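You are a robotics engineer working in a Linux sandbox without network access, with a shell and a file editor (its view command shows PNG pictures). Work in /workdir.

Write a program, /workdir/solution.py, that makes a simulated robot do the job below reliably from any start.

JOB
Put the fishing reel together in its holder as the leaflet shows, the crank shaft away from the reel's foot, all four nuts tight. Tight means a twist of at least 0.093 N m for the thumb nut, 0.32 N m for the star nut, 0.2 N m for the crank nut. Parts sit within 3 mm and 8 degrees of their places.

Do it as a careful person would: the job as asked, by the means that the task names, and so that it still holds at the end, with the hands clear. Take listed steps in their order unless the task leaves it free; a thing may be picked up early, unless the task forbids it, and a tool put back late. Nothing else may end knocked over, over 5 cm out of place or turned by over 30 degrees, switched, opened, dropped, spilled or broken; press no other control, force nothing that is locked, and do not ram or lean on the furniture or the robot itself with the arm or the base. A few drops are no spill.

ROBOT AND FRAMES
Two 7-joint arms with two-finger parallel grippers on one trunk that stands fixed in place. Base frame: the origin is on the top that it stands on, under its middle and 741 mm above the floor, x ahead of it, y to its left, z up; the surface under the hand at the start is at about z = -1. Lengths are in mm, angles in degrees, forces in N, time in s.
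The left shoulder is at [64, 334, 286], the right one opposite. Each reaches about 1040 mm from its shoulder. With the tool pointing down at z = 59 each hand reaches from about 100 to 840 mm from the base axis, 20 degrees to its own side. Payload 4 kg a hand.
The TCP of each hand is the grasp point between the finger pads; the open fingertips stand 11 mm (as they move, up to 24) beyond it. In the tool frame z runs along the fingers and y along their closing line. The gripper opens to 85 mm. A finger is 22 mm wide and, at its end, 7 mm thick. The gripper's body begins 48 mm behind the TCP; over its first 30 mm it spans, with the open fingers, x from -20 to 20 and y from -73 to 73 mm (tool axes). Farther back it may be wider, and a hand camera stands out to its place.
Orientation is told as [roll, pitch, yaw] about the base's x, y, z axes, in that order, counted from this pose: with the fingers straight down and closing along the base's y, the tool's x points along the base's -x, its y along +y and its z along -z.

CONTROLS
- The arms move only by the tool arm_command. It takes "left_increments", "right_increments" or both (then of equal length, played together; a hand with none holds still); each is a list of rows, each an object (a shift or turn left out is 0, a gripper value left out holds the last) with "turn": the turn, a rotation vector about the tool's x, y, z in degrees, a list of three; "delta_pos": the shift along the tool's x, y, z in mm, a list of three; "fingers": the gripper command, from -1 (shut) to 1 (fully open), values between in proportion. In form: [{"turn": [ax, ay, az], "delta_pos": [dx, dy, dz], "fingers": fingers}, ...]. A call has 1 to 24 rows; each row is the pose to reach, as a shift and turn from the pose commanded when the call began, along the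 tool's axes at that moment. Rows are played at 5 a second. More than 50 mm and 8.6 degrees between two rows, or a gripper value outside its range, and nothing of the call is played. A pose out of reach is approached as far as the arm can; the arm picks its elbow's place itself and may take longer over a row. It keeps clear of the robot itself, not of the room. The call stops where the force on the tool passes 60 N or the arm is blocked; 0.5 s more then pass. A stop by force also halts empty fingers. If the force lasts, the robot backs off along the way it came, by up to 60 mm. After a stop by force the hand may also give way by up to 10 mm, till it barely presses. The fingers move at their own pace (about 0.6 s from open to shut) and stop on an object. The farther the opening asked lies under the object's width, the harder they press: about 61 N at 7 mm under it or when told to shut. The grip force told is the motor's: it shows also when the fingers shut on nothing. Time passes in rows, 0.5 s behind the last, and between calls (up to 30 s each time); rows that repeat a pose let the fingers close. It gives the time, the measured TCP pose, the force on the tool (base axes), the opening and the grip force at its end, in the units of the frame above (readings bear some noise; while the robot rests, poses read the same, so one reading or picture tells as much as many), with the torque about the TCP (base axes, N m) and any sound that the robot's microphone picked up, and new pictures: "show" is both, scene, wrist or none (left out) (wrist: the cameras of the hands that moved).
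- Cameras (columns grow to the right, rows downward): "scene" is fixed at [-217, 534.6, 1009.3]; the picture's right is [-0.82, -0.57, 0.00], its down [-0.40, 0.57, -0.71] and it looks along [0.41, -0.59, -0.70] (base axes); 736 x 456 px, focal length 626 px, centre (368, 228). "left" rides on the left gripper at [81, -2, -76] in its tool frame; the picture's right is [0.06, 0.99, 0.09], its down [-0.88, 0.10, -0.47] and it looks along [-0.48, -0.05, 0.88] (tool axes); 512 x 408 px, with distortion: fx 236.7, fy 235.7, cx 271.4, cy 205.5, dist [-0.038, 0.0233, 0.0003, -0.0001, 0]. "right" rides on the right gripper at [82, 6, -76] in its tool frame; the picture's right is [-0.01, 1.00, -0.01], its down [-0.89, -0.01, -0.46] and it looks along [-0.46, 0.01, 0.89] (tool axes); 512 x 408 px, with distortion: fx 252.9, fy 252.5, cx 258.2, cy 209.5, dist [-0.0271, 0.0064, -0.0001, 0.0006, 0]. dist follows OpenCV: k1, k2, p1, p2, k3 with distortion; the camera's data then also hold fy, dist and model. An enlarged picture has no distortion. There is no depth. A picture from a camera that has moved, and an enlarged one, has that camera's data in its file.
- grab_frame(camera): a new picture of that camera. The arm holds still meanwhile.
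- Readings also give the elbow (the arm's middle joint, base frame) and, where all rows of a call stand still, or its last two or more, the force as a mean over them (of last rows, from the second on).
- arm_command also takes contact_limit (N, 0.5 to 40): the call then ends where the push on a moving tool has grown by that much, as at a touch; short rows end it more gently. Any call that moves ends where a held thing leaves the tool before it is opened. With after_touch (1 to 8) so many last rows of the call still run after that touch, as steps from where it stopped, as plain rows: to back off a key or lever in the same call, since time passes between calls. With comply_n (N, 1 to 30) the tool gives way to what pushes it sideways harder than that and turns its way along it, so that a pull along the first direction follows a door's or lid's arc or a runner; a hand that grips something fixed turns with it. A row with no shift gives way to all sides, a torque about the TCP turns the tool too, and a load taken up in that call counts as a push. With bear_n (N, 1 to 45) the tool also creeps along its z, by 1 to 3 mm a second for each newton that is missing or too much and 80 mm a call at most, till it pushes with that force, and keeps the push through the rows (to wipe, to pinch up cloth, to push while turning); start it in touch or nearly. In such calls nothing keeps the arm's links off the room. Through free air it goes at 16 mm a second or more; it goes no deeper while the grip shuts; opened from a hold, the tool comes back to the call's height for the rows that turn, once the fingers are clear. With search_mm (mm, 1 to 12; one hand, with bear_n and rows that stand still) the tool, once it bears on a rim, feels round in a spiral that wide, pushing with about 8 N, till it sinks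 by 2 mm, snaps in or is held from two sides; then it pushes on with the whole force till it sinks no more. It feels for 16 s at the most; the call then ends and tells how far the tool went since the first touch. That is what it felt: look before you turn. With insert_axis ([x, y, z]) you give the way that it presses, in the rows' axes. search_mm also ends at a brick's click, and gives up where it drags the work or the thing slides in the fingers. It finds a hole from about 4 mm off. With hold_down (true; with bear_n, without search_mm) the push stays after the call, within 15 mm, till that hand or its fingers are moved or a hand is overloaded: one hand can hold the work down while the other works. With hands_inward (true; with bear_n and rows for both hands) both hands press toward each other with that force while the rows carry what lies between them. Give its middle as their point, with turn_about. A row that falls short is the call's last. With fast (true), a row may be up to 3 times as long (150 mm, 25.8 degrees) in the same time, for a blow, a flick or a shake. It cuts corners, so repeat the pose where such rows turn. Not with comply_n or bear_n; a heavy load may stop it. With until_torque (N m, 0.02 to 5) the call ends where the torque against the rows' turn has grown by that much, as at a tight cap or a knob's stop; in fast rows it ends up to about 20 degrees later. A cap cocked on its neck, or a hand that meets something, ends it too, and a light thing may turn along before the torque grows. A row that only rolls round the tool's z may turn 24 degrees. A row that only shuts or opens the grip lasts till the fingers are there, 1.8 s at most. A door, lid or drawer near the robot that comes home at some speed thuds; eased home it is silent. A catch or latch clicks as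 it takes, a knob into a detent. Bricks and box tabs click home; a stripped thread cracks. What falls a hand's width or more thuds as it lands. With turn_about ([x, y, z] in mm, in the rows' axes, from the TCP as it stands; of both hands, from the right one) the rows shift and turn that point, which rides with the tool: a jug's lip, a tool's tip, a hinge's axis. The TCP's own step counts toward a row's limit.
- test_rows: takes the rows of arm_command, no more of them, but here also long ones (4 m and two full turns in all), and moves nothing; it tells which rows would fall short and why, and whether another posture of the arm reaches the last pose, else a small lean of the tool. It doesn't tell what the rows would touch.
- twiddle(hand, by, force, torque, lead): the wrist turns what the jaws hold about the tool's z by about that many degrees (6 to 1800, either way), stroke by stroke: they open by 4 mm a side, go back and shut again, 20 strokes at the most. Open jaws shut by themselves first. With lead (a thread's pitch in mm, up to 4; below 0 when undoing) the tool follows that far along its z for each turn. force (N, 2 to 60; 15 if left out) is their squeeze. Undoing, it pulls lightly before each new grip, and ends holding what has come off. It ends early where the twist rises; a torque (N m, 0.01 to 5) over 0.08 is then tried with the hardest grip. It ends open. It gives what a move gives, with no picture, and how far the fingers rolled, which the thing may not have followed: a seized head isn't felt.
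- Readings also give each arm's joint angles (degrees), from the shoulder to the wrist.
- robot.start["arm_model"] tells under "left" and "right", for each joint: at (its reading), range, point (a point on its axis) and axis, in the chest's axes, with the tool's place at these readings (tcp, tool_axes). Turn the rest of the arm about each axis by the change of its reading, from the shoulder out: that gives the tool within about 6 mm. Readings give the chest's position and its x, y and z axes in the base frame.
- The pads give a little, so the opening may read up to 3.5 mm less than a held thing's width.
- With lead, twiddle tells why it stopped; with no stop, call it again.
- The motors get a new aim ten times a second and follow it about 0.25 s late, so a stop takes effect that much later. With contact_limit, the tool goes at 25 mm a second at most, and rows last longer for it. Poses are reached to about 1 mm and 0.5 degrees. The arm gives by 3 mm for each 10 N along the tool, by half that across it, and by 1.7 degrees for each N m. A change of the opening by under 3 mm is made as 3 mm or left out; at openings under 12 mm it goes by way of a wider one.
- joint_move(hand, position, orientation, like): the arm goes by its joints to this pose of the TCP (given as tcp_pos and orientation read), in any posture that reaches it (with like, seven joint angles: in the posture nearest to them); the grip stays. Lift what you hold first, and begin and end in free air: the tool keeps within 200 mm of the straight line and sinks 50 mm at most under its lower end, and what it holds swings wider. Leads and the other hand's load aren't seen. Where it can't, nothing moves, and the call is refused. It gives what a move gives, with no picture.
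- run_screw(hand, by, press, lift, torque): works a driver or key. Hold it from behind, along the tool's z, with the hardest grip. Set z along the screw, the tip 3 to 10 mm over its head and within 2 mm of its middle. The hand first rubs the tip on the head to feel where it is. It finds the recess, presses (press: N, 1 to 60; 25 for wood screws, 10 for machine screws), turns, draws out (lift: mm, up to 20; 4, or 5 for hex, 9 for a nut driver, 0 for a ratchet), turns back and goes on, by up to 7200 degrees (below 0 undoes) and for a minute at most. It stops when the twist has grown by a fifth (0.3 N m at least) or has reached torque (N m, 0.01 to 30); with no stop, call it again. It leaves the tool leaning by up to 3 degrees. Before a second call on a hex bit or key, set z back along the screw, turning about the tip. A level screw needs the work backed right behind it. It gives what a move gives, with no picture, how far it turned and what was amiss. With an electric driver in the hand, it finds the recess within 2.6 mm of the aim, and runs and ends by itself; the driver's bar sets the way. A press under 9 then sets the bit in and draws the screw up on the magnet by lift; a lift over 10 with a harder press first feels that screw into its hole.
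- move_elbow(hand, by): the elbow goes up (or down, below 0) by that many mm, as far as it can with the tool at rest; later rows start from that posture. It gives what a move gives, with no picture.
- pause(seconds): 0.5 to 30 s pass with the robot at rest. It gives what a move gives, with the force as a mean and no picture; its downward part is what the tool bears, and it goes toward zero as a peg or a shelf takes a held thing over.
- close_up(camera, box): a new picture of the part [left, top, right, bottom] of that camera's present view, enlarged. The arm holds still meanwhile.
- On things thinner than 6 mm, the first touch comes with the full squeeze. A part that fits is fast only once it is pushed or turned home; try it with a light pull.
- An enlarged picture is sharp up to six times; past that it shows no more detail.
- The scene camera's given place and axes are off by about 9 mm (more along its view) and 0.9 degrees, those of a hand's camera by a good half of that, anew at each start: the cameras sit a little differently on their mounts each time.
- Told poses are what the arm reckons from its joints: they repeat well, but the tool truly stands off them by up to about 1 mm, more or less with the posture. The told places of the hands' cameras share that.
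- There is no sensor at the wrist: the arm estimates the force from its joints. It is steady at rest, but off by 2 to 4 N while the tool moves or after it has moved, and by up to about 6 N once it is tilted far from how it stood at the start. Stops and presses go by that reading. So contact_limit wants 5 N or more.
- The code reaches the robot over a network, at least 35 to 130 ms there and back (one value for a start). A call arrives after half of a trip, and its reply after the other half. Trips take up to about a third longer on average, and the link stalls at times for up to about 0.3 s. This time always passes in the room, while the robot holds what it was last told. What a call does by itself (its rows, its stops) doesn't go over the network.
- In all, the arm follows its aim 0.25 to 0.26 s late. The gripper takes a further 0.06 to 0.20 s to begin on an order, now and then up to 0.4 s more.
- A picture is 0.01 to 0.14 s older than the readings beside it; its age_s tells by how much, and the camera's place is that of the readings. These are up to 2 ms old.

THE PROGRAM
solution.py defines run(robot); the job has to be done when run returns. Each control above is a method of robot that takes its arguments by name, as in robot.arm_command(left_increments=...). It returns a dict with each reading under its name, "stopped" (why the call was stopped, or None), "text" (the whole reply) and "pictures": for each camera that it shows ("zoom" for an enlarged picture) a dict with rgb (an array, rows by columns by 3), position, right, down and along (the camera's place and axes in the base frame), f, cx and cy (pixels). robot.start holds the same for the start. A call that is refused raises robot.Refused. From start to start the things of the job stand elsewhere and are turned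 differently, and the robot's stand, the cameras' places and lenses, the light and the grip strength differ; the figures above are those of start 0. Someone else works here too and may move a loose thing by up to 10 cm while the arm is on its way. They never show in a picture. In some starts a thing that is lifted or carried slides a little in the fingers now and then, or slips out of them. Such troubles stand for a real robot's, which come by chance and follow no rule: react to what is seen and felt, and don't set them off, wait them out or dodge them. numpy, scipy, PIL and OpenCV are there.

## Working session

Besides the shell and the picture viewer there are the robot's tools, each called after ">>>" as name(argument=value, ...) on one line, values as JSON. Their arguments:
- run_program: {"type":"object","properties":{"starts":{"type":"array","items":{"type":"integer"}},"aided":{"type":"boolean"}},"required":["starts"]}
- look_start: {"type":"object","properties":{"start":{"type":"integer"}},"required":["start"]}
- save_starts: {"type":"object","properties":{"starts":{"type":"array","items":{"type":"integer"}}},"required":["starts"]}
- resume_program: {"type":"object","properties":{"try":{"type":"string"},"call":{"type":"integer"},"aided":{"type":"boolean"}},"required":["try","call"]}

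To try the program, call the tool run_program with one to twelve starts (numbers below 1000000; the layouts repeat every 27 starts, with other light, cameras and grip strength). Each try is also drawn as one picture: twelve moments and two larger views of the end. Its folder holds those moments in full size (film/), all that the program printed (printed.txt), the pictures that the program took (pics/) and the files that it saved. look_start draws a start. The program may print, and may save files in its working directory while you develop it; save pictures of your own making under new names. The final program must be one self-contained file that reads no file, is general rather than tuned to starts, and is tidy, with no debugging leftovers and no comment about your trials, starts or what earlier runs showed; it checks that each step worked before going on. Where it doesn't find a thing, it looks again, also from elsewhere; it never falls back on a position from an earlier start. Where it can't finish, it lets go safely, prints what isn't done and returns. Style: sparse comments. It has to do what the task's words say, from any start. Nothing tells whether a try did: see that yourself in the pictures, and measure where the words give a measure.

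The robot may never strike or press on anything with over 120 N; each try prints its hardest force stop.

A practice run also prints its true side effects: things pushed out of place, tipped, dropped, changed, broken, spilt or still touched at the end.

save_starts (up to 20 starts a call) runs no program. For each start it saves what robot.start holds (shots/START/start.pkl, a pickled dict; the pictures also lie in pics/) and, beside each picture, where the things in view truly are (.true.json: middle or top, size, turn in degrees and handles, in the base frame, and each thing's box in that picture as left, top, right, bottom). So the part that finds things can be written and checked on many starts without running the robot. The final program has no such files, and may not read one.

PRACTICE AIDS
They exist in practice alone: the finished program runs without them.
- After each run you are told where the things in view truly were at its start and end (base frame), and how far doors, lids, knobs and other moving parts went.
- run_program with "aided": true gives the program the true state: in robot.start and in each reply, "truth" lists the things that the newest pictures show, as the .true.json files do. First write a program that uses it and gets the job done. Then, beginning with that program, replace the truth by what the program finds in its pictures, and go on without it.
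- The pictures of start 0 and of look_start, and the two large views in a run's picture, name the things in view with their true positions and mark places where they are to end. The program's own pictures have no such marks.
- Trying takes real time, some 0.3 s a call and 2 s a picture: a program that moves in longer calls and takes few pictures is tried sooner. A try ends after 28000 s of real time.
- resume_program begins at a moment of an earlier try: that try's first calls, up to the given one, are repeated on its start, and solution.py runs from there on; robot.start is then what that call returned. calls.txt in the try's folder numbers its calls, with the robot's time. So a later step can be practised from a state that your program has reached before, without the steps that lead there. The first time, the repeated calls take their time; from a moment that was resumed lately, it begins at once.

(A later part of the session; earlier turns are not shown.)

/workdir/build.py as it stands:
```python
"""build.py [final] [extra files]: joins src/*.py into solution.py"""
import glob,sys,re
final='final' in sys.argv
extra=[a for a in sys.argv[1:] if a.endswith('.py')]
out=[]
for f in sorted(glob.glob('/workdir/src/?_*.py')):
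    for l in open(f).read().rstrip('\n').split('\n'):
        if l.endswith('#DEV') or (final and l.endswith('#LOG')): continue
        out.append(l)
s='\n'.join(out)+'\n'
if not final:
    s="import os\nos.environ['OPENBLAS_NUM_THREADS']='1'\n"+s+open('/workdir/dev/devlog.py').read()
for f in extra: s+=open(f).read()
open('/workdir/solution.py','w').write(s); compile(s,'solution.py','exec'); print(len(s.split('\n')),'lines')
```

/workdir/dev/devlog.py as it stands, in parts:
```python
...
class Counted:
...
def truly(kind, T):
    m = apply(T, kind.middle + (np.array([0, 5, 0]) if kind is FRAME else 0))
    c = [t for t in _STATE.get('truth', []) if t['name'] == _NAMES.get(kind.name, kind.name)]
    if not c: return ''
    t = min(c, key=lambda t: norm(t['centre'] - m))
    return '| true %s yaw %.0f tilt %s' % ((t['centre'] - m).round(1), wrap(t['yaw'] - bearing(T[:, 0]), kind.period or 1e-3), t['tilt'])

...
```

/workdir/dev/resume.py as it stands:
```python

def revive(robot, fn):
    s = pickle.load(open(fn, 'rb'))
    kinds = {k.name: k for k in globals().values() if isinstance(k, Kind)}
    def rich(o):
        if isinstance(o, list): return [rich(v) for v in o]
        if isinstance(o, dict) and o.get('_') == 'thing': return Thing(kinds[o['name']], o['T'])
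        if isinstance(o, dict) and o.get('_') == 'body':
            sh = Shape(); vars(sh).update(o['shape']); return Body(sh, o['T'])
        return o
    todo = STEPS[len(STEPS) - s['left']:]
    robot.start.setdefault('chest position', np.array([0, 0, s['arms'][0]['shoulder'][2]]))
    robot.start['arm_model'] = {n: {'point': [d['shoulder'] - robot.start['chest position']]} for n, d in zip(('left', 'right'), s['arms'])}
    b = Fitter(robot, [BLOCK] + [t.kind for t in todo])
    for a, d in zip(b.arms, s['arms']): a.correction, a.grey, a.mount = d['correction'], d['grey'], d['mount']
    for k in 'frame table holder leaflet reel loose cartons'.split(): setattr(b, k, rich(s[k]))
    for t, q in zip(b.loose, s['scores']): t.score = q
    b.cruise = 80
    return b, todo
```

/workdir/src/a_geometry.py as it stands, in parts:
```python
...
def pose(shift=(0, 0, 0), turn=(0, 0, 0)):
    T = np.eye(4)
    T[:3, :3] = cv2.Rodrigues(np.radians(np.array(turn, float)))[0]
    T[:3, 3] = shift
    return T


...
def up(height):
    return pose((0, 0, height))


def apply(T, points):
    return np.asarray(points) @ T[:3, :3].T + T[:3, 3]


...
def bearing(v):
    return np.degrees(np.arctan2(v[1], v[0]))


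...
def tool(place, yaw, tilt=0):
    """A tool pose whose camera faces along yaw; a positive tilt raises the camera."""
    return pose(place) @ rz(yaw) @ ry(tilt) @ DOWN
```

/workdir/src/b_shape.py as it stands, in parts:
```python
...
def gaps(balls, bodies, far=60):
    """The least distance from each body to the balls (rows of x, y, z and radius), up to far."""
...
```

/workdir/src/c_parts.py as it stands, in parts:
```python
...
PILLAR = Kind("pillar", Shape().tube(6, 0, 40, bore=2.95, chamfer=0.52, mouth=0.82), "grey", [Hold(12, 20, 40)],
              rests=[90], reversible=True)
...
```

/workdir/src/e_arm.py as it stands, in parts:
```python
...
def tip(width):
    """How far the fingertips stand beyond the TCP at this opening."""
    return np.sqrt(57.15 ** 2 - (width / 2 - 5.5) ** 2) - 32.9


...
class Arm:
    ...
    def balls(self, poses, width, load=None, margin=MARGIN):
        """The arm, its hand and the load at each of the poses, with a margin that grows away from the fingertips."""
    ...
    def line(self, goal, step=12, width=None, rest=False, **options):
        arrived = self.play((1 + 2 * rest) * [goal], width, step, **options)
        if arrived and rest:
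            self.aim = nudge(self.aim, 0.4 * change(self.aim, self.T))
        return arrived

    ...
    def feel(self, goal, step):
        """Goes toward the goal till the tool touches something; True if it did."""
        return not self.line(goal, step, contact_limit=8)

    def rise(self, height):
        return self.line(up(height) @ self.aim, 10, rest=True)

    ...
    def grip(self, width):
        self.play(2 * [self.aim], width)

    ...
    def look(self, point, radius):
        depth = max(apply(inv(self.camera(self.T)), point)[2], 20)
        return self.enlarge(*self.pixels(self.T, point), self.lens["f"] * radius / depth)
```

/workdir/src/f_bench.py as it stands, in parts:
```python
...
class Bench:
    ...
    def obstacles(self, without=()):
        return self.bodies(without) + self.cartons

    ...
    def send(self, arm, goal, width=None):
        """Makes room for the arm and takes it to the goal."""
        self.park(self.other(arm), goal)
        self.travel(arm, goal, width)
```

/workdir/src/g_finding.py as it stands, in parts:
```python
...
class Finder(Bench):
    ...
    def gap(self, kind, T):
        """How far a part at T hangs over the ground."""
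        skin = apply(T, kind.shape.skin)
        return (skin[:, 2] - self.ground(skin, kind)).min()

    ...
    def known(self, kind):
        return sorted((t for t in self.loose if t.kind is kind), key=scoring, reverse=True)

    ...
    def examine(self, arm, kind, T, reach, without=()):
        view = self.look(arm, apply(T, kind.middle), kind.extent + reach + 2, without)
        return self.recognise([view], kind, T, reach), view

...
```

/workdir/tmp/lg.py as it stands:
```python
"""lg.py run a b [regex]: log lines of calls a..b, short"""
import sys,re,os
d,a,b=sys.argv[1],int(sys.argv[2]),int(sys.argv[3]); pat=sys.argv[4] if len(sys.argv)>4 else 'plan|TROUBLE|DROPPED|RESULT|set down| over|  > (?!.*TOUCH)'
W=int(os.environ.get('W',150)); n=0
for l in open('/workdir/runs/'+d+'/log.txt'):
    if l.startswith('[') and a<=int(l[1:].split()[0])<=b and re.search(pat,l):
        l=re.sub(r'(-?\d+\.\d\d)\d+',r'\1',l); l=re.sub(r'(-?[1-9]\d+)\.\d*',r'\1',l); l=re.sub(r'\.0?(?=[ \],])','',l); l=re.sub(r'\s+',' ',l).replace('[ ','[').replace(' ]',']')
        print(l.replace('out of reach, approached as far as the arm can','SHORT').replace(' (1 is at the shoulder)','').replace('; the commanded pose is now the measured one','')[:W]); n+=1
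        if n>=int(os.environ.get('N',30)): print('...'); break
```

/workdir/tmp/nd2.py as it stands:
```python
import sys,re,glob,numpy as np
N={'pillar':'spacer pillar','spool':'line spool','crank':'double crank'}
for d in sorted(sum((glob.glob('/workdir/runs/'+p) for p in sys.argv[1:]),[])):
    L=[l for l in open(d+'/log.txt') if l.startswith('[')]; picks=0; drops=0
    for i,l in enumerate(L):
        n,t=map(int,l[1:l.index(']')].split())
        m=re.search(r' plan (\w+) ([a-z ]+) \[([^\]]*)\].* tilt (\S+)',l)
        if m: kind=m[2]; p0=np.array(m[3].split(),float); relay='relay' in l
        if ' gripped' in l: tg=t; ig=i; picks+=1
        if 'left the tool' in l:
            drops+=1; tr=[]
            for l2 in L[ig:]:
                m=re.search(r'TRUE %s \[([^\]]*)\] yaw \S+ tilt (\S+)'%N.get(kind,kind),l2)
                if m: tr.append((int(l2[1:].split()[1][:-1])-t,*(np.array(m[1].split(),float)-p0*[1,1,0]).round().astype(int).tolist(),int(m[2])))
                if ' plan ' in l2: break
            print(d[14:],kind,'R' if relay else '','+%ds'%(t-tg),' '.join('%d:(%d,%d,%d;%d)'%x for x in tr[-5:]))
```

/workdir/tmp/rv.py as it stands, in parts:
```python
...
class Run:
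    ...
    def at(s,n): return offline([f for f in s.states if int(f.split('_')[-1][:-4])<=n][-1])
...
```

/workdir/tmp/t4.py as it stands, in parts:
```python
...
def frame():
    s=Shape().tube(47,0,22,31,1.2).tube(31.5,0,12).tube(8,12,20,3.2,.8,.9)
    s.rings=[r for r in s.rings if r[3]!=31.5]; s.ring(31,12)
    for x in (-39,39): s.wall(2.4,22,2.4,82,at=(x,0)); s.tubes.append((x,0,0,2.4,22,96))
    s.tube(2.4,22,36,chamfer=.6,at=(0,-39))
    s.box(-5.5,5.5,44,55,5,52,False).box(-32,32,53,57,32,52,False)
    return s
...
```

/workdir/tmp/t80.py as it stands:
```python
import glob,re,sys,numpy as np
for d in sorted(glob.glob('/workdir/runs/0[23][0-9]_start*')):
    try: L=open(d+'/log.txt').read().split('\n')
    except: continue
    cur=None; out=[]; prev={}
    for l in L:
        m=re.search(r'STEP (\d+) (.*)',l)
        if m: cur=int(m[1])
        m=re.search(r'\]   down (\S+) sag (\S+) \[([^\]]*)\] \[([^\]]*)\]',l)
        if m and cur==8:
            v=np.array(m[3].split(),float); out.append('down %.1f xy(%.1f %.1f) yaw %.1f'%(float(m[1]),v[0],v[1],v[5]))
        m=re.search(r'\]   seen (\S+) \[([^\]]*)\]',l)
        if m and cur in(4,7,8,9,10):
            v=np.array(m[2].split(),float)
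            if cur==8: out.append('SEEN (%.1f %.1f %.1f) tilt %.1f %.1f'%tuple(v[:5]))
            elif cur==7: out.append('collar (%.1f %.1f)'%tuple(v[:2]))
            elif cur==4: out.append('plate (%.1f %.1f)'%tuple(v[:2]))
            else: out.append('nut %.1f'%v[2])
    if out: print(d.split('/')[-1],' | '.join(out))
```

>>> run_program(starts=[223,250,199,200,201,202,203,204,205,206])

```text
start 223: the program ran to its end; ended at 2294 s after 1515 calls; force stops 0; side effects: none; picture: runs/039_start223/film.png
truly, at the start (base frame, mm): spacer pillar middle [378.0, -235.0, 11.0], turned 15.0 degrees; spacer pillar middle [358.0, -369.0, 11.0], turned -135.0 degrees; spacer pillar middle [79.0, -251.0, 11.0], turned -161.0 degrees; line spool middle [125.0, -192.0, 26.0], turned 63.0 degrees; bridge plate middle [149.0, -30.0, 23.0], turned 27.0 degrees; small gear middle [147.0, -321.0, -3.0], turned -114.0 degrees; large gear middle [264.0, 21.0, -5.0], turned -162.0 degrees; drag collar middle [259.0, -441.0, 0.0], turned 20.0 degrees; gear cover middle [198.0, -515.0, 4.0], turned -50.0 degrees; double crank middle [433.0, -513.0, 6.0], turned -39.0 degrees; thumb nut middle [247.0, -396.0, -2.0], turned -148.0 degrees; thumb nut middle [198.0, -413.0, -2.0], turned -76.0 degrees; star nut middle [429.0, -256.0, -3.0], turned 165.0 degrees; crank nut middle [137.0, -426.0, -1.0], turned 133.0 degrees; leaflet middle [589.0, -225.0, 123.0], turned -96.0 degrees; fishing line carton middle [526.0, -764.0, 141.0], turned 180.0 degrees
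truly, at the end (base frame, mm): spacer pillar middle [244.0, -221.0, 47.0], turned -22.0 degrees; spacer pillar middle [234.0, -298.0, 46.0], turned 142.0 degrees; spacer pillar middle [200.0, -254.0, 47.0], turned 146.0 degrees; line spool middle [239.0, -260.0, 50.0], turned -50.0 degrees; bridge plate middle [239.0, -260.0, 98.0], turned -97.0 degrees; drag collar middle [215.0, -257.0, 91.0], turned -63.0 degrees; gear cover middle [239.0, -260.0, 86.0], turned -98.0 degrees; double crank middle [215.0, -257.0, 128.0], turned -96.0 degrees; thumb nut middle [234.0, -299.0, 97.0], turned 72.0 degrees; thumb nut middle [244.0, -221.0, 98.0], turned -121.0 degrees; star nut middle [215.0, -257.0, 106.0], turned -58.0 degrees; crank nut middle [215.0, -257.0, 129.0], turned 70.0 degrees

start 250: the program ran to its end; ended at 2955 s after 1953 calls; force stops 0; side effects: none; picture: runs/039_start250/film.png
truly, at the start (base frame, mm): spacer pillar middle [378.0, -235.0, 11.0], turned 15.0 degrees; spacer pillar middle [358.0, -369.0, 11.0], turned -135.0 degrees; spacer pillar middle [79.0, -251.0, 11.0], turned -161.0 degrees; line spool middle [125.0, -192.0, 26.0], turned 63.0 degrees; bridge plate middle [149.0, -30.0, 23.0], turned 28.0 degrees; small gear middle [147.0, -321.0, -3.0], turned -114.0 degrees; large gear middle [264.0, 22.0, -5.0], turned -162.0 degrees; drag collar middle [260.0, -441.0, 0.0], turned 20.0 degrees; gear cover middle [198.0, -515.0, 4.0], turned -50.0 degrees; double crank middle [433.0, -512.0, 6.0], turned -39.0 degrees; thumb nut middle [247.0, -396.0, -2.0], turned -148.0 degrees; thumb nut middle [198.0, -413.0, -2.0], turned -76.0 degrees; star nut middle [429.0, -256.0, -3.0], turned 165.0 degrees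; crank nut middle [137.0, -426.0, -1.0], turned 133.0 degrees; spool block middle [364.0, -85.0, 4.0], turned -137.0 degrees; fishing line carton middle [526.0, -763.0, 141.0], turned -178.0 degrees
truly, at the end (base frame, mm): spacer pillar middle [201.0, -255.0, 47.0], turned -174.0 degrees; spacer pillar middle [244.0, -221.0, 47.0], turned 157.0 degrees; spacer pillar middle [234.0, -299.0, 46.0], turned -139.0 degrees; line spool middle [239.0, -260.0, 50.0], turned -50.0 degrees; bridge plate middle [239.0, -261.0, 98.0], turned -97.0 degrees; large gear middle [215.0, -258.0, 77.0], turned -110.0 degrees; drag collar middle [215.0, -258.0, 91.0], turned -62.0 degrees; gear cover middle [239.0, -260.0, 86.0], turned -98.0 degrees; double crank middle [215.0, -258.0, 128.0], turned -96.0 degrees; thumb nut middle [234.0, -298.0, 97.0], turned -116.0 degrees; thumb nut middle [244.0, -221.0, 98.0], turned -116.0 degrees; star nut middle [215.0, -258.0, 106.0], turned -118.0 degrees; crank nut middle [215.0, -258.0, 129.0], turned -57.0 degrees
Trying anew: the fingers met something beside the small gear.
Trying anew: the left arm was held up on its way.
Trying anew: the pillar has moved.
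Trying anew: the left arm was held up on its way.

start 199: the program ran to its end; ended at 1531 s after 1062 calls; force stops 0; side effects: none; picture: runs/039_start199/film.png
truly, at the start (base frame, mm): spacer pillar middle [371.0, -341.0, 35.0], turned -148.0 degrees; spacer pillar middle [483.0, -93.0, 19.0], turned -35.0 degrees; spacer pillar middle [549.0, -351.0, 19.0], turned 73.0 degrees; line spool middle [195.0, -146.0, 34.0], turned 86.0 degrees; bridge plate middle [210.0, 22.0, 31.0], turned 16.0 degrees; small gear middle [399.0, -541.0, 5.0], turned 145.0 degrees; large gear middle [532.0, -311.0, 4.0], turned -73.0 degrees; drag collar middle [352.0, -655.0, 9.0], turned -36.0 degrees; gear cover middle [481.0, -400.0, 13.0], turned 178.0 degrees; double crank middle [540.0, -513.0, 15.0], turned -91.0 degrees; thumb nut middle [352.0, -131.0, 6.0], turned 133.0 degrees; thumb nut middle [250.0, -197.0, 6.0], turned 105.0 degrees; star nut middle [307.0, -420.0, 5.0], turned -121.0 degrees; crank nut middle [518.0, -190.0, 8.0], turned 164.0 degrees; spool block middle [413.0, -67.0, 12.0], turned -77.0 degrees; reel frame middle [381.0, -272.0, 63.0], turned -86.0 degrees
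truly, at the end (base frame, mm): spacer pillar middle [374.0, -232.0, 55.0], turned -28.0 degrees; spacer pillar middle [376.0, -309.0, 55.0], turned -48.0 degrees; spacer pillar middle [336.0, -271.0, 55.0], turned 45.0 degrees; line spool middle [376.0, -271.0, 58.0], turned 74.0 degrees; bridge plate middle [375.0, -271.0, 107.0], turned -89.0 degrees; large gear middle [351.0, -271.0, 86.0], turned -114.0 degrees; drag collar middle [351.0, -272.0, 99.0], turned 11.0 degrees; gear cover middle [375.0, -271.0, 94.0], turned -89.0 degrees; double crank middle [352.0, -272.0, 136.0], turned 91.0 degrees; thumb nut middle [376.0, -310.0, 106.0], turned 106.0 degrees; thumb nut middle [375.0, -232.0, 106.0], turned 113.0 degrees; star nut middle [351.0, -272.0, 115.0], turned -155.0 degrees; crank nut middle [351.0, -272.0, 137.0], turned -102.0 degrees

start 200: the program ran to its end; ended at 1596 s after 1087 calls; force stops 0; side effects: none; picture: runs/039_start200/film.png
truly, at the start (base frame, mm): spacer pillar middle [450.0, -120.0, 19.0], turned -136.0 degrees; spacer pillar middle [519.0, -338.0, 19.0], turned 104.0 degrees; spacer pillar middle [322.0, -152.0, 19.0], turned 96.0 degrees; line spool middle [620.0, -193.0, 34.0], turned 172.0 degrees; bridge plate middle [381.0, -381.0, 31.0], turned -134.0 degrees; small gear middle [381.0, -138.0, 5.0], turned -172.0 degrees; large gear middle [478.0, 18.0, 4.0], turned -164.0 degrees; drag collar middle [658.0, -364.0, 9.0], turned -59.0 degrees; gear cover middle [536.0, -521.0, 13.0], turned 51.0 degrees; double crank middle [812.0, -306.0, 15.0], turned 133.0 degrees; thumb nut middle [473.0, -447.0, 6.0], turned -22.0 degrees; thumb nut middle [298.0, -302.0, 6.0], turned 113.0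 degrees; star nut middle [860.0, -435.0, 5.0], turned -74.0 degrees; crank nut middle [607.0, -386.0, 8.0], turned -111.0 degrees; leaflet middle [678.0, 43.0, 132.0], turned -40.0 degrees; spool block middle [405.0, -18.0, 12.0], turned -49.0 degrees
truly, at the end (base frame, mm): spacer pillar middle [519.0, -261.0, 55.0], turned -89.0 degrees; spacer pillar middle [463.0, -262.0, 55.0], turned 105.0 degrees; spacer pillar middle [462.0, -207.0, 55.0], turned 98.0 degrees; line spool middle [490.0, -234.0, 58.0], turned 111.0 degrees; bridge plate middle [490.0, -234.0, 107.0], turned -44.0 degrees; small gear middle [490.0, -234.0, 87.0], turned -129.0 degrees; large gear middle [474.0, -252.0, 86.0], turned -119.0 degrees; drag collar middle [474.0, -252.0, 100.0], turned -13.0 degrees; gear cover middle [490.0, -234.0, 95.0], turned -44.0 degrees; double crank middle [474.0, -252.0, 136.0], turned 134.0 degrees; thumb nut middle [462.0, -207.0, 106.0], turned 63.0 degrees; thumb nut middle [518.0, -260.0, 106.0], turned -122.0 degrees; star nut middle [474.0, -251.0, 115.0], turned -90.0 degrees; crank nut middle [474.0, -251.0, 137.0], turned -31.0 degrees; float carton middle [348.0, 287.0, 49.0], turned -78.0 degrees

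start 201: the program ran to its end; ended at 2262 s after 1576 calls; force stops 0; side effects: none; picture: runs/039_start201/film.png
truly, at the start (base frame, mm): spacer pillar middle [466.0, 293.0, 11.0], turned -175.0 degrees; spacer pillar middle [408.0, 95.0, 11.0], turned 161.0 degrees; spacer pillar middle [514.0, 546.0, 11.0], turned 24.0 degrees; line spool middle [337.0, 427.0, 26.0], turned -56.0 degrees; bridge plate middle [200.0, 521.0, 23.0], turned -113.0 degrees; small gear middle [298.0, -59.0, -3.0], turned -39.0 degrees; large gear middle [515.0, 238.0, -5.0], turned 21.0 degrees; drag collar middle [520.0, 422.0, 0.0], turned -80.0 degrees; gear cover middle [191.0, -105.0, 4.0], turned 161.0 degrees; double crank middle [372.0, -153.0, 6.0], turned -176.0 degrees; thumb nut middle [474.0, 113.0, -2.0], turned 0.0 degrees; thumb nut middle [154.0, 384.0, -2.0], turned 101.0 degrees; star nut middle [221.0, 237.0, -3.0], turned -34.0 degrees; crank nut middle [205.0, 174.0, -1.0], turned 2.0 degrees; spool block middle [457.0, 440.0, 4.0], turned -94.0 degrees; reel frame middle [378.0, 225.0, 55.0], turned -94.0 degrees
truly, at the end (base frame, mm): spacer pillar middle [333.0, 231.0, 47.0], turned 131.0 degrees; spacer pillar middle [368.0, 188.0, 47.0], turned 156.0 degrees; spacer pillar middle [376.0, 265.0, 47.0], turned -71.0 degrees; line spool middle [372.0, 226.0, 50.0], turned -168.0 degrees; bridge plate middle [372.0, 226.0, 99.0], turned -96.0 degrees; large gear middle [349.0, 229.0, 77.0], turned 28.0 degrees; drag collar middle [349.0, 229.0, 91.0], turned -85.0 degrees; gear cover middle [372.0, 226.0, 86.0], turned -96.0 degrees; double crank middle [349.0, 228.0, 128.0], turned -95.0 degrees; thumb nut middle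 [377.0, 265.0, 98.0], turned 104.0 degrees; star nut middle [348.0, 229.0, 107.0], turned 14.0 degrees; crank nut middle [348.0, 229.0, 129.0], turned 68.0 degrees
Trying anew: the left arm was held up on its way.
Trying anew: the large gear has moved.
Trying anew: the right arm was held up on its way.
Trying anew: the left arm was held up on its way.
Trying anew: the crank did not come up.

start 202: the program ran to its end; ended at 1634 s after 1146 calls; force stops 0; side effects: none; picture: runs/039_start202/film.png
truly, at the start (base frame, mm): spacer pillar middle [470.0, 285.0, 14.0], turned 53.0 degrees; spacer pillar middle [414.0, 278.0, 14.0], turned -83.0 degrees; spacer pillar middle [392.0, -127.0, 30.0], turned -40.0 degrees; line spool middle [492.0, -162.0, 29.0], turned 160.0 degrees; bridge plate middle [326.0, 236.0, 26.0], turned 6.0 degrees; small gear middle [514.0, 258.0, 0.0], turned 167.0 degrees; large gear middle [223.0, -72.0, -1.0], turned 29.0 degrees; drag collar middle [117.0, 2.0, 4.0], turned -138.0 degrees; gear cover middle [193.0, -147.0, 8.0], turned -69.0 degrees; double crank middle [375.0, -412.0, 10.0], turned 103.0 degrees; thumb nut middle [361.0, -181.0, 1.0], turned 17.0 degrees; thumb nut middle [263.0, 125.0, 1.0], turned -35.0 degrees; star nut middle [377.0, -266.0, 0.0], turned 93.0 degrees; crank nut middle [91.0, -252.0, 3.0], turned 49.0 degrees; fishing line carton middle [690.0, -515.0, 34.0], turned -68.0 degrees; leaflet middle [678.0, -25.0, 127.0], turned -90.0 degrees
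truly, at the end (base frame, mm): spacer pillar middle [359.0, -96.0, 50.0], turned -53.0 degrees; spacer pillar middle [321.0, -56.0, 50.0], turned -160.0 degrees; spacer pillar middle [361.0, -18.0, 50.0], turned -10.0 degrees; line spool middle [360.0, -57.0, 53.0], turned -126.0 degrees; bridge plate middle [360.0, -57.0, 102.0], turned -91.0 degrees; small gear middle [360.0, -57.0, 82.0], turned -86.0 degrees; large gear middle [336.0, -57.0, 80.0], turned 156.0 degrees; drag collar middle [336.0, -57.0, 94.0], turned 26.0 degrees; gear cover middle [360.0, -58.0, 89.0], turned -91.0 degrees; double crank middle [335.0, -57.0, 131.0], turned -91.0 degrees; thumb nut middle [359.0, -96.0, 101.0], turned 64.0 degrees; thumb nut middle [361.0, -18.0, 101.0], turned 31.0 degrees; star nut middle [336.0, -57.0, 110.0], turned -156.0 degrees; crank nut middle [336.0, -57.0, 132.0], turned 143.0 degrees

start 203: the program ran to its end; ended at 2055 s after 1426 calls; force stops 0; side effects: none; picture: runs/039_start203/film.png
truly, at the start (base frame, mm): spacer pillar middle [336.0, 101.0, 11.0], turned -62.0 degrees; spacer pillar middle [503.0, 127.0, 11.0], turned -81.0 degrees; spacer pillar middle [461.0, 249.0, 11.0], turned -65.0 degrees; line spool middle [167.0, 244.0, 26.0], turned -114.0 degrees; bridge plate middle [377.0, 333.0, 23.0], turned 59.0 degrees; small gear middle [357.0, 121.0, -3.0], turned 49.0 degrees; large gear middle [425.0, 19.0, -5.0], turned 2.0 degrees; drag collar middle [-80.0, -84.0, 0.0], turned -131.0 degrees; gear cover middle [78.0, -125.0, 4.0], turned -143.0 degrees; double crank middle [359.0, -58.0, 6.0], turned 145.0 degrees; thumb nut middle [388.0, 39.0, -2.0], turned -139.0 degrees; thumb nut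 middle [74.0, 76.0, -2.0], turned 49.0 degrees; star nut middle [113.0, 178.0, -3.0], turned 29.0 degrees; crank nut middle [115.0, -246.0, -1.0], turned 73.0 degrees; leaflet middle [462.0, -216.0, 123.0], turned -133.0 degrees; reel frame middle [256.0, 47.0, 55.0], turned -135.0 degrees
truly, at the end (base frame, mm): spacer pillar middle [283.0, 79.0, 47.0], turned -55.0 degrees; spacer pillar middle [225.0, 26.0, 46.0], turned -58.0 degrees; line spool middle [254.0, 52.0, 50.0], turned -77.0 degrees; bridge plate middle [254.0, 52.0, 98.0], turned -138.0 degrees; small gear middle [253.0, 52.0, 78.0], turned -43.0 degrees; drag collar middle [239.0, 70.0, 91.0], turned 17.0 degrees; gear cover middle [254.0, 53.0, 86.0], turned -138.0 degrees; double crank middle [238.0, 70.0, 128.0], turned -138.0 degrees; thumb nut middle [283.0, 78.0, 98.0], turned -71.0 degrees; thumb nut middle [225.0, 26.0, 97.0], turned -71.0 degrees; star nut middle [238.0, 70.0, 106.0], turned 135.0 degrees; crank nut middle [238.0, 70.0, 129.0], turned 163.0 degrees; fishing line carton middle [138.0, -519.0, 31.0], turned -120.0 degrees
Trying anew: the left arm was held up on its way.
Trying anew: the left arm was held up on its way.
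Trying anew: the left arm was held up on its way.

start 204: the program ran to its end; ended at 1812 s after 1267 calls; force stops 0; side effects: none; picture: runs/039_start204/film.png
truly, at the start (base frame, mm): spacer pillar middle [460.0, -320.0, 32.0], turned 12.0 degrees; spacer pillar middle [159.0, -152.0, 18.0], turned -91.0 degrees; spacer pillar middle [191.0, -269.0, 18.0], turned -129.0 degrees; line spool middle [497.0, -60.0, 33.0], turned 23.0 degrees; bridge plate middle [267.0, -7.0, 30.0], turned -111.0 degrees; small gear middle [248.0, -463.0, 4.0], turned -43.0 degrees; drag collar middle [312.0, -202.0, 7.0], turned 45.0 degrees; gear cover middle [157.0, -629.0, 11.0], turned -75.0 degrees; double crank middle [374.0, -683.0, 13.0], turned 108.0 degrees; thumb nut middle [458.0, -319.0, 5.0], turned 138.0 degrees; thumb nut middle [470.0, -230.0, 5.0], turned 82.0 degrees; star nut middle [208.0, -220.0, 4.0], turned -73.0 degrees; crank nut middle [441.0, -251.0, 6.0], turned 13.0 degrees; leaflet middle [613.0, -333.0, 130.0], turned -94.0 degrees; reel frame middle [302.0, -332.0, 62.0], turned -91.0 degrees; spool block middle [383.0, -97.0, 11.0], turned -90.0 degrees
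truly, at the end (base frame, mm): spacer pillar middle [295.0, -369.0, 53.0], turned -35.0 degrees; spacer pillar middle [258.0, -328.0, 54.0], turned 138.0 degrees; line spool middle [296.0, -330.0, 57.0], turned -176.0 degrees; bridge plate middle [297.0, -330.0, 105.0], turned -93.0 degrees; drag collar middle [272.0, -329.0, 98.0], turned 177.0 degrees; gear cover middle [296.0, -330.0, 93.0], turned -93.0 degrees; double crank middle [273.0, -329.0, 135.0], turned -92.0 degrees; thumb nut middle [294.0, -369.0, 104.0], turned 86.0 degrees; thumb nut middle [299.0, -291.0, 105.0], turned 137.0 degrees; star nut middle [273.0, -329.0, 113.0], turned -59.0 degrees; crank nut middle [273.0, -329.0, 136.0], turned 90.0 degrees

start 205: the program ran to its end; ended at 757 s after 432 calls; force stops 0; side effects: none; picture: runs/039_start205/film.png
truly, at the start (base frame, mm): spacer pillar middle [431.0, -34.0, 11.0], turned 148.0 degrees; spacer pillar middle [465.0, -198.0, 11.0], turned -141.0 degrees; spacer pillar middle [256.0, -447.0, 11.0], turned -77.0 degrees; line spool middle [366.0, -48.0, 30.0], turned -89.0 degrees; bridge plate middle [221.0, -19.0, 23.0], turned -114.0 degrees; small gear middle [180.0, -368.0, -3.0], turned -58.0 degrees; large gear middle [489.0, -213.0, -5.0], turned -139.0 degrees; drag collar middle [173.0, -209.0, 0.0], turned 62.0 degrees; gear cover middle [466.0, -321.0, 4.0], turned -65.0 degrees; double crank middle [458.0, -542.0, 6.0], turned -88.0 degrees; thumb nut middle [243.0, -420.0, -2.0], turned 44.0 degrees; thumb nut middle [328.0, -185.0, -2.0], turned -81.0 degrees; crank nut middle [334.0, -488.0, -1.0], turned 152.0 degrees; leaflet middle [644.0, -204.0, 123.0], turned -83.0 degrees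; spool block middle [367.0, -83.0, 4.0], turned -89.0 degrees; reel frame middle [323.0, -311.0, 55.0], turned -86.0 degrees
truly, at the end (base frame, mm): spacer pillar middle [316.0, -274.0, 47.0], turned 77.0 degrees; spacer pillar middle [322.0, -351.0, 47.0], turned -122.0 degrees; spacer pillar middle [326.0, -299.0, 23.0], turned -107.0 degrees; line spool middle [366.0, -48.0, 30.0], turned -89.0 degrees; bridge plate middle [221.0, -19.0, 23.0], turned -114.0 degrees; small gear middle [180.0, -368.0, -3.0], turned -58.0 degrees; large gear middle [489.0, -213.0, -5.0], turned -139.0 degrees; drag collar middle [173.0, -209.0, 0.0], turned 62.0 degrees; gear cover middle [466.0, -321.0, 4.0], turned -65.0 degrees; double crank middle [458.0, -542.0, 6.0], turned -88.0 degrees; thumb nut middle [243.0, -420.0, -2.0], turned 44.0 degrees; thumb nut middle [328.0, -185.0, -2.0], turned -81.0 degrees; star nut middle [145.0, -534.0, -3.0], turned 75.0 degrees; crank nut middle [334.0, -488.0, -1.0], turned 152.0 degrees
Trying anew: the right arm was held up on its way.
Trying anew: the pillar cannot be gripped where it is.
Trying anew: the pillar cannot be gripped where it is.
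Trying anew: the pillar cannot be gripped where it is.
Trying anew: the pillar cannot be gripped where it is.
Trying anew: the pillar cannot be gripped where it is.
Trying anew: the pillar cannot be gripped where it is.
Stopped: the pillar cannot be gripped where it is. Not fitted: pillar, spool, bridge plate, small gear, large gear, drag collar, gear cover, thumb nut, thumb nut, star nut, crank, crank nut.

start 206: the program ran to its end; ended at 1994 s after 1415 calls; force stops 0; side effects: none; picture: runs/039_start206/film.png
truly, at the start (base frame, mm): spacer pillar middle [441.0, 245.0, 20.0], turned -157.0 degrees; spacer pillar middle [467.0, -83.0, 20.0], turned 126.0 degrees; spacer pillar middle [499.0, -73.0, 20.0], turned 92.0 degrees; line spool middle [157.0, -102.0, 35.0], turned 151.0 degrees; bridge plate middle [132.0, 186.0, 32.0], turned 173.0 degrees; small gear middle [459.0, -402.0, 6.0], turned 128.0 degrees; large gear middle [405.0, -249.0, 4.0], turned 113.0 degrees; drag collar middle [448.0, -325.0, 9.0], turned 11.0 degrees; gear cover middle [268.0, -346.0, 13.0], turned 142.0 degrees; double crank middle [236.0, -224.0, 15.0], turned -136.0 degrees; thumb nut middle [190.0, 64.0, 7.0], turned -11.0 degrees; thumb nut middle [164.0, -202.0, 7.0], turned -53.0 degrees; star nut middle [458.0, 4.0, 6.0], turned -76.0 degrees; crank nut middle [530.0, 186.0, 8.0], turned -155.0 degrees; spool block middle [468.0, 147.0, 13.0], turned -73.0 degrees; reel frame middle [357.0, -64.0, 64.0], turned -92.0 degrees
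truly, at the end (base frame, mm): spacer pillar middle [313.0, -59.0, 55.0], turned -176.0 degrees; spacer pillar middle [349.0, -101.0, 55.0], turned 62.0 degrees; spacer pillar middle [355.0, -24.0, 55.0], turned 27.0 degrees; large gear middle [327.0, -61.0, 86.0], turned -144.0 degrees; drag collar middle [327.0, -61.0, 100.0], turned 43.0 degrees; gear cover middle [351.0, -62.0, 95.0], turned -94.0 degrees; double crank middle [327.0, -61.0, 137.0], turned -94.0 degrees; thumb nut middle [349.0, -101.0, 106.0], turned -37.0 degrees; star nut middle [327.0, -61.0, 115.0], turned -102.0 degrees; crank nut middle [327.0, -61.0, 138.0], turned -137.0 degrees
Trying anew: the left arm was held up on its way.
Trying anew: the right arm was held up on its way.
Trying anew: the gear cover has moved.
Trying anew: the right arm was held up on its way.
```

```bash
cd /workdir/tmp; for s in 205 250 223; do python3 st.py 039_start$s | cut -c1-300; done;  python3 t80.py | grep 039_ | cut -d'|' -f3,4 | cut -c1-100; grep -h "TAP" ../runs/039_*/log.txt | tr '\n' ' '; ls ../runs/039_start205/snaps | tail -4; ls ../runs/039_start205/*.pkl | tr '\n' ' '; W=200 python3 lg.py 039_start205 300 380 "plan|TROUBLE|gripped|  > (?!.*TOUCH)|aimed|hop"
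```

```text
039_start205 2 pillar@298 376s: R0>0 slip !on_its_way^ study(.57>.56 89x) !where_it_is study(.56>.49 89x) !where_it_is study(.49>.52 89x) !where_it_is study(.52>.54 90x) !where_it_is study(.54>.46 89x) !where_it_is study(.46>.53 90x) !where_it_is study(.53>.53 90x) !where_it_is
039_start250 -1 room@232 211s: L0>0c31 !the_small_gear^^ study(.72>.58 0x) L0>0c31
0 pillar@368 241s: study(.75>.68 0x) L0 slip !on_its_way^ study(.67>.44 90x) R0>0 L0
2 pillar@611 288s: L90>90c36^ study(.54>.52 89x) R90>0 !pillar_has_moved^ study(.53>.61 90x) L90>0 L0
3 spool@819 84s: study(.65>.64 0x) L0
9 thumb nut@1151 354s: study(.57>.58 0x) study(.52>.57 0x) L0>0 L0
10 thumb nut@1356 264s: L0>0 slip !on_its_way^ study(.58>.58 0x) L0
11 star nut@1519 230s: study(.58>.57 0x) L0
13 crank nut@1753 345s: study(.54>.47 0x) R0>0 L0
039_start223 
 down 0.4 xy(0.0 0.3) yaw -0.1 | SEEN (0.2 0.4 0.5) tilt -0.1 -0.1 
 down 0.3 xy(0.6 -0.2) yaw -0.1 | SEEN (0.2 -0.6 1.0) tilt 0.3 -0.1 
 down 0.6 xy(1.8 -0.8) yaw 0.2 | SEEN (0.4 -0.6 0.9) tilt -0.0 0.1 
 down 0.3 xy(0.0 0.2) yaw -0.1 | SEEN (0.3 0.2 0.7) tilt -0.0 -0.1 
 down 0.4 xy(0.2 0.3) yaw -0.2 | SEEN (-0.4 -0.2 0.7) tilt -0.1 0.0 
 down 0.5 xy(-0.1 0.3) yaw -0.3 | SEEN (-0.3 -0.1 0.2) tilt -0.0 0.0 
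 down -0.0 xy(0.1 0.3) yaw -0.4 | SEEN (0.1 0.0 0.5) tilt 0.1 -0.0 
 down -0.4 xy(0.2 0.7) yaw 0.1 | SEEN (0.5 0.5 -0.1) tilt -0.1 0.1 
 down 0.0 xy(0.2 -0.0) yaw -0.2 | SEEN (0.5 0.0 0.7) tilt 0.1 -0.0 
[772 973]   TAP 2.67 0413_study2pillar.jpg
0426_study0pillar.jpg
0426_study1pillar.jpg
0426_study2pillar.jpg
../runs/039_start205/state_204.pkl ../runs/039_start205/state_249.pkl ../runs/039_start205/state_298.pkl ../runs/039_start205/state_350.pkl ../runs/039_start205/state_363.pkl ../runs/039_start205/state_376.pkl ../runs/039_start205/state_389.pkl ../runs/039_start205/state_400.pkl ../runs/039_start205/state_413.pkl [301 387] hop right 28 2 0.86 0.64 
[312 399] gripped 11 0.65 [-0.6 -0.03 -0.03 0.02 -0.33 -0.01] bias [1.09 -0.04 -0.93 -0.03 0.72 0.06] at [-0.29 0.34 9.43] 
[316 403] hop right 17 1.6 3.1 0.33 
[317 406] > heard: thud | stopped (right hand): the held thing left the tool 
[317 406] hop right 39 2.6 26 121 
[317 406] TROUBLE the right arm was held up on its way 
[321 411] hop right 20 1.8 0.2 0.69 
[322 415] hop right 57 3.7 0.3 0.54 
[336 424] hop right 15 1.4 1.7 0.2 
[337 425] hop right 13 1.4 2.5 0.31 
[342 430] hop right 20 1.8 2.82 0.5 
[347 438] hop right 75 4.5 10 0.76 
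[350 440] TROUBLE the pillar cannot be gripped where it is 
[355 475] hop right 34 2.5 2.53 0.49 
[360 482] hop right 73 4.4 1.8 0.46 
[363 485] TROUBLE the pillar cannot be gripped where it is 
[368 527] hop right 170 9.3 2.7 0.41 
[373 532] hop right 20 1.8 3.9 0.67 
[376 534] TROUBLE the pillar cannot be gripped where it is 
```

View /workdir/runs/039_start205/snaps/0426_study0pillar.jpg

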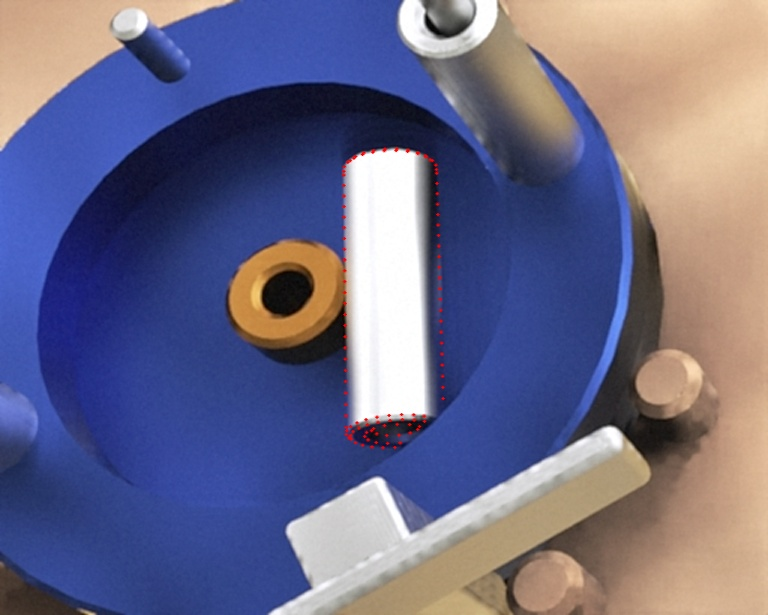

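```bash
cd /workdir/tmp && W=200 python3 lg.py 039_start205 290 300 "plan"; cat > t89.py <<'E'
from rv import *
builtins.log=lambda *a:None
R=Run('039_start205'); b=R.at(420)
t=b.known(PILLAR)[0]
print(apply(inv(b.frame)@t.T,np.array([0*Z,40*Z])))
b=R.at(298); t=b.known(PILLAR)[0]; print(apply(inv(b.frame),t.middle))
E
python3 t89.py; python3 nd2.py "03[0-9]*" | tail -50 | cut -c1-150
```

```text
[298 381] plan right pillar [257 -446 10] slant 0.08 spin 120 tilt -11 later 0 open 26 cost 7.79 relay 
[[-19.09 -11.1   15.31]
 [ -4.48  26.13  15.07]]
[129.22 -72.37   4.38]
030_start76 pillar R +9s -6:(-156,-110,18;0)
030_start76 pillar R +5s -2:(-36,-21,4;90)
030_start76 pillar R +6s -3:(-152,33,4;90)
030_start76 pillar R +8s -5:(-88,-19,4;90)
030_start76 pillar R +3s -1:(-6,-4,4;90)
031_start84 star nut  +13s -5:(-3,-1,126;0) -3:(-13,-192,2;179)
032_start108 spool  +4s -2:(-42,-33,31;78) 0:(-42,-61,27;90)
032_start108 large gear  +3s 0:(-2,8,3;0)
032_start114 thumb nut R +5s -1:(-39,-1,5;90) 0:(-61,1,5;90)
032_start114 thumb nut  +5s -2:(7,-7,3;180)
032_start114 crank  +4s -1:(47,11,5;91)
032_start116 spool  +2s 
032_start117 star nut  +5s -1:(27,-7,-2;180)
032_start126 large gear  +3s -2:(-18,-4,1;0)
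032_start126 large gear  +3s -2:(24,13,3;0)
032_start126 gear cover  +3s -2:(1,3,10;0)
032_start126 thumb nut  +7s -4:(-2,-6,3;0)
032_start126 crank nut R +9s -3:(-43,-410,5;6)
032_start126 crank nut  +12s -9:(0,0,176;0) -6:(198,171,8;33) 0:(231,144,5;180)
032_start128 drag collar  +4s -1:(53,-20,5;110)
032_start128 drag collar R +17s -14:(0,-1,166;108) -13:(112,-2,170;85) -8:(232,69,179;37) -2:(260,99,92;30) -1:(246,60,5;111)
033_start167 pillar  +8s -2:(-19,12,2;95)
033_start169 small gear R +9s 
033_start169 star nut  +8s -5:(5,-79,-3;0)
033_start169 crank  +3s -1:(5,61,1;101)
033_start169 crank R +10s -9:(0,1,22;91) -9:(-7,3,45;90) -7:(-33,-6,67;59) -3:(0,13,-1;91)
033_start173 pillar  +4s -1:(4,29,5;90)
033_start177 pillar  +2s 
033_start177 drag collar  +15s -3:(70,15,161;0) -1:(-62,258,11;90) 0:(-45,212,8;110) 1:(-69,254,8;110) 2:(-60,263,8;110)
033_start177 thumb nut  +9s -6:(5,-7,5;0)
036_start189 small gear  +4s 
036_start189 gear cover R +19s 
036_start191 spool  +3s 
036_start198 large gear R +2s 
036_start198 large gear R +6s 
036_start198 gear cover  +3s 
039_start201 small gear  +4s 
039_start201 thumb nut  +7s 
039_start201 crank  +4s 
039_start201 crank  +4s 
039_start201 crank  +2s 
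039_start203 thumb nut  +3s 
039_start203 thumb nut  +16s 
039_start203 crank nut R +4s 
039_start205 pillar R +7s 
039_start206 large gear  +7s 
039_start206 drag collar  +8s 
039_start206 gear cover R +5s 
039_start250 pillar  +5s 
039_start250 thumb nut R +12s 
```

```bash
cd /workdir && cat > dev/x9.py <<'E'

def run(robot):
    robot = Counted(robot)
    b, todo = revive(robot, '/workdir/runs/039_start205/state_350.pkl')
    arm = b.arms[1]
    t = b.known(PILLAR)[0]
    t.T = up(-b.gap(PILLAR, t.T)) @ t.T
    def grasps(tilt, shift):
        for later in (90, -90):
            T = tool(t.middle, bearing(t.T[:, 2]) + later, tilt) @ pose((shift, 0, 0))
            depth = (b.frame[2, 3] + 20 + 11 * abs(np.sin(np.radians(tilt))) - T[2, 3]) / T[2, 2]
            yield T @ up(depth - tip(45))
    for tilt, shift, lift in ((0, 0, 0.5), (0, 0, 1), (0, 0, 1.5), (12, 8, 1), (12, -8, 1)):
        T = min(grasps(tilt, shift), key=arm.strain)
        cl = gaps(arm.balls([up(3) @ T, T @ up(-40)], 45, margin=0), b.obstacles([t])).min()
        print(tilt, shift, lift, 'clear', round(cl, 1))
        if cl < 1: continue
        b.send(arm, T @ up(-100), 45)
        arm.line(T @ up(-8), 6, rest=True, contact_limit=10)
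        touched = arm.feel(up(-5) @ T, 1)
        z0 = arm.T[2, 3] - T[2, 3]
        arm.rise(lift); z1 = arm.T[2, 3] - T[2, 3]
        arm.grip(0); arm.grip(0)
        w = arm.width; z2 = arm.T[2, 3] - T[2, 3]; f = arm.force
        here = arm.aim
        ok = arm.rise(15); arm.look(t.middle, 40)
        print('  ', touched, np.round([z0, z1, z2], 1), w, f, ok, arm.width, truly(PILLAR, t.T))
        arm.feel(up(1.5) @ here, 2); arm.grip(45); arm.line(T @ up(-100), rest=True)
        seen, _ = b.examine(arm, PILLAR, t.T, 10, [t]); t.T = up(-b.gap(PILLAR, seen.T)) @ seen.T
E
python3 build.py dev/resume.py dev/x9.py
```

```text
2411 lines
```

>>> resume_program(try="039_start205", call=350, aided=true)

```text
start 205: the program ran to its end; ended at 441 s after 2 calls; force stops 0; side effects: none; picture: runs/040_start205/film.png
truly, at the start (base frame, mm): spacer pillar middle [431.0, -34.0, 11.0], turned 148.0 degrees; spacer pillar middle [465.0, -198.0, 11.0], turned -141.0 degrees; spacer pillar middle [256.0, -447.0, 11.0], turned -77.0 degrees; line spool middle [366.0, -48.0, 30.0], turned -89.0 degrees; bridge plate middle [221.0, -19.0, 23.0], turned -114.0 degrees; small gear middle [180.0, -368.0, -3.0], turned -58.0 degrees; large gear middle [489.0, -213.0, -5.0], turned -139.0 degrees; drag collar middle [173.0, -209.0, 0.0], turned 62.0 degrees; gear cover middle [466.0, -321.0, 4.0], turned -65.0 degrees; double crank middle [458.0, -542.0, 6.0], turned -88.0 degrees; thumb nut middle [243.0, -420.0, -2.0], turned 44.0 degrees; thumb nut middle [328.0, -185.0, -2.0], turned -81.0 degrees; crank nut middle [334.0, -488.0, -1.0], turned 152.0 degrees; leaflet middle [644.0, -204.0, 123.0], turned -83.0 degrees; spool block middle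 [367.0, -83.0, 4.0], turned -89.0 degrees; reel frame middle [323.0, -311.0, 55.0], turned -86.0 degrees
truly, at the end (base frame, mm): spacer pillar middle [316.0, -274.0, 47.0], turned 77.0 degrees; spacer pillar middle [322.0, -351.0, 47.0], turned -122.0 degrees; spacer pillar middle [326.0, -299.0, 23.0], turned -107.0 degrees; line spool middle [366.0, -48.0, 30.0], turned -89.0 degrees; bridge plate middle [221.0, -19.0, 23.0], turned -114.0 degrees; small gear middle [180.0, -368.0, -3.0], turned -58.0 degrees; large gear middle [489.0, -213.0, -5.0], turned -139.0 degrees; drag collar middle [173.0, -209.0, 0.0], turned 62.0 degrees; gear cover middle [466.0, -321.0, 4.0], turned -65.0 degrees; double crank middle [458.0, -542.0, 6.0], turned -88.0 degrees; thumb nut middle [243.0, -420.0, -2.0], turned 44.0 degrees; thumb nut middle [328.0, -185.0, -2.0], turned -81.0 degrees; star nut middle [145.0, -534.0, -3.0], turned 75.0 degrees; crank nut middle [334.0, -488.0, -1.0], turned 152.0 degrees; reel frame middle [324.0, -312.0, 55.0], turned -85.0 degrees; spool block middle [367.0, -83.0, 4.0], turned -89.0 degrees
0 0 0.5 clear 0.1
0 0 1 clear 0.1
0 0 1.5 clear 0.1
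12 8 1 clear 0.2
12 -8 1 clear -1.4
```

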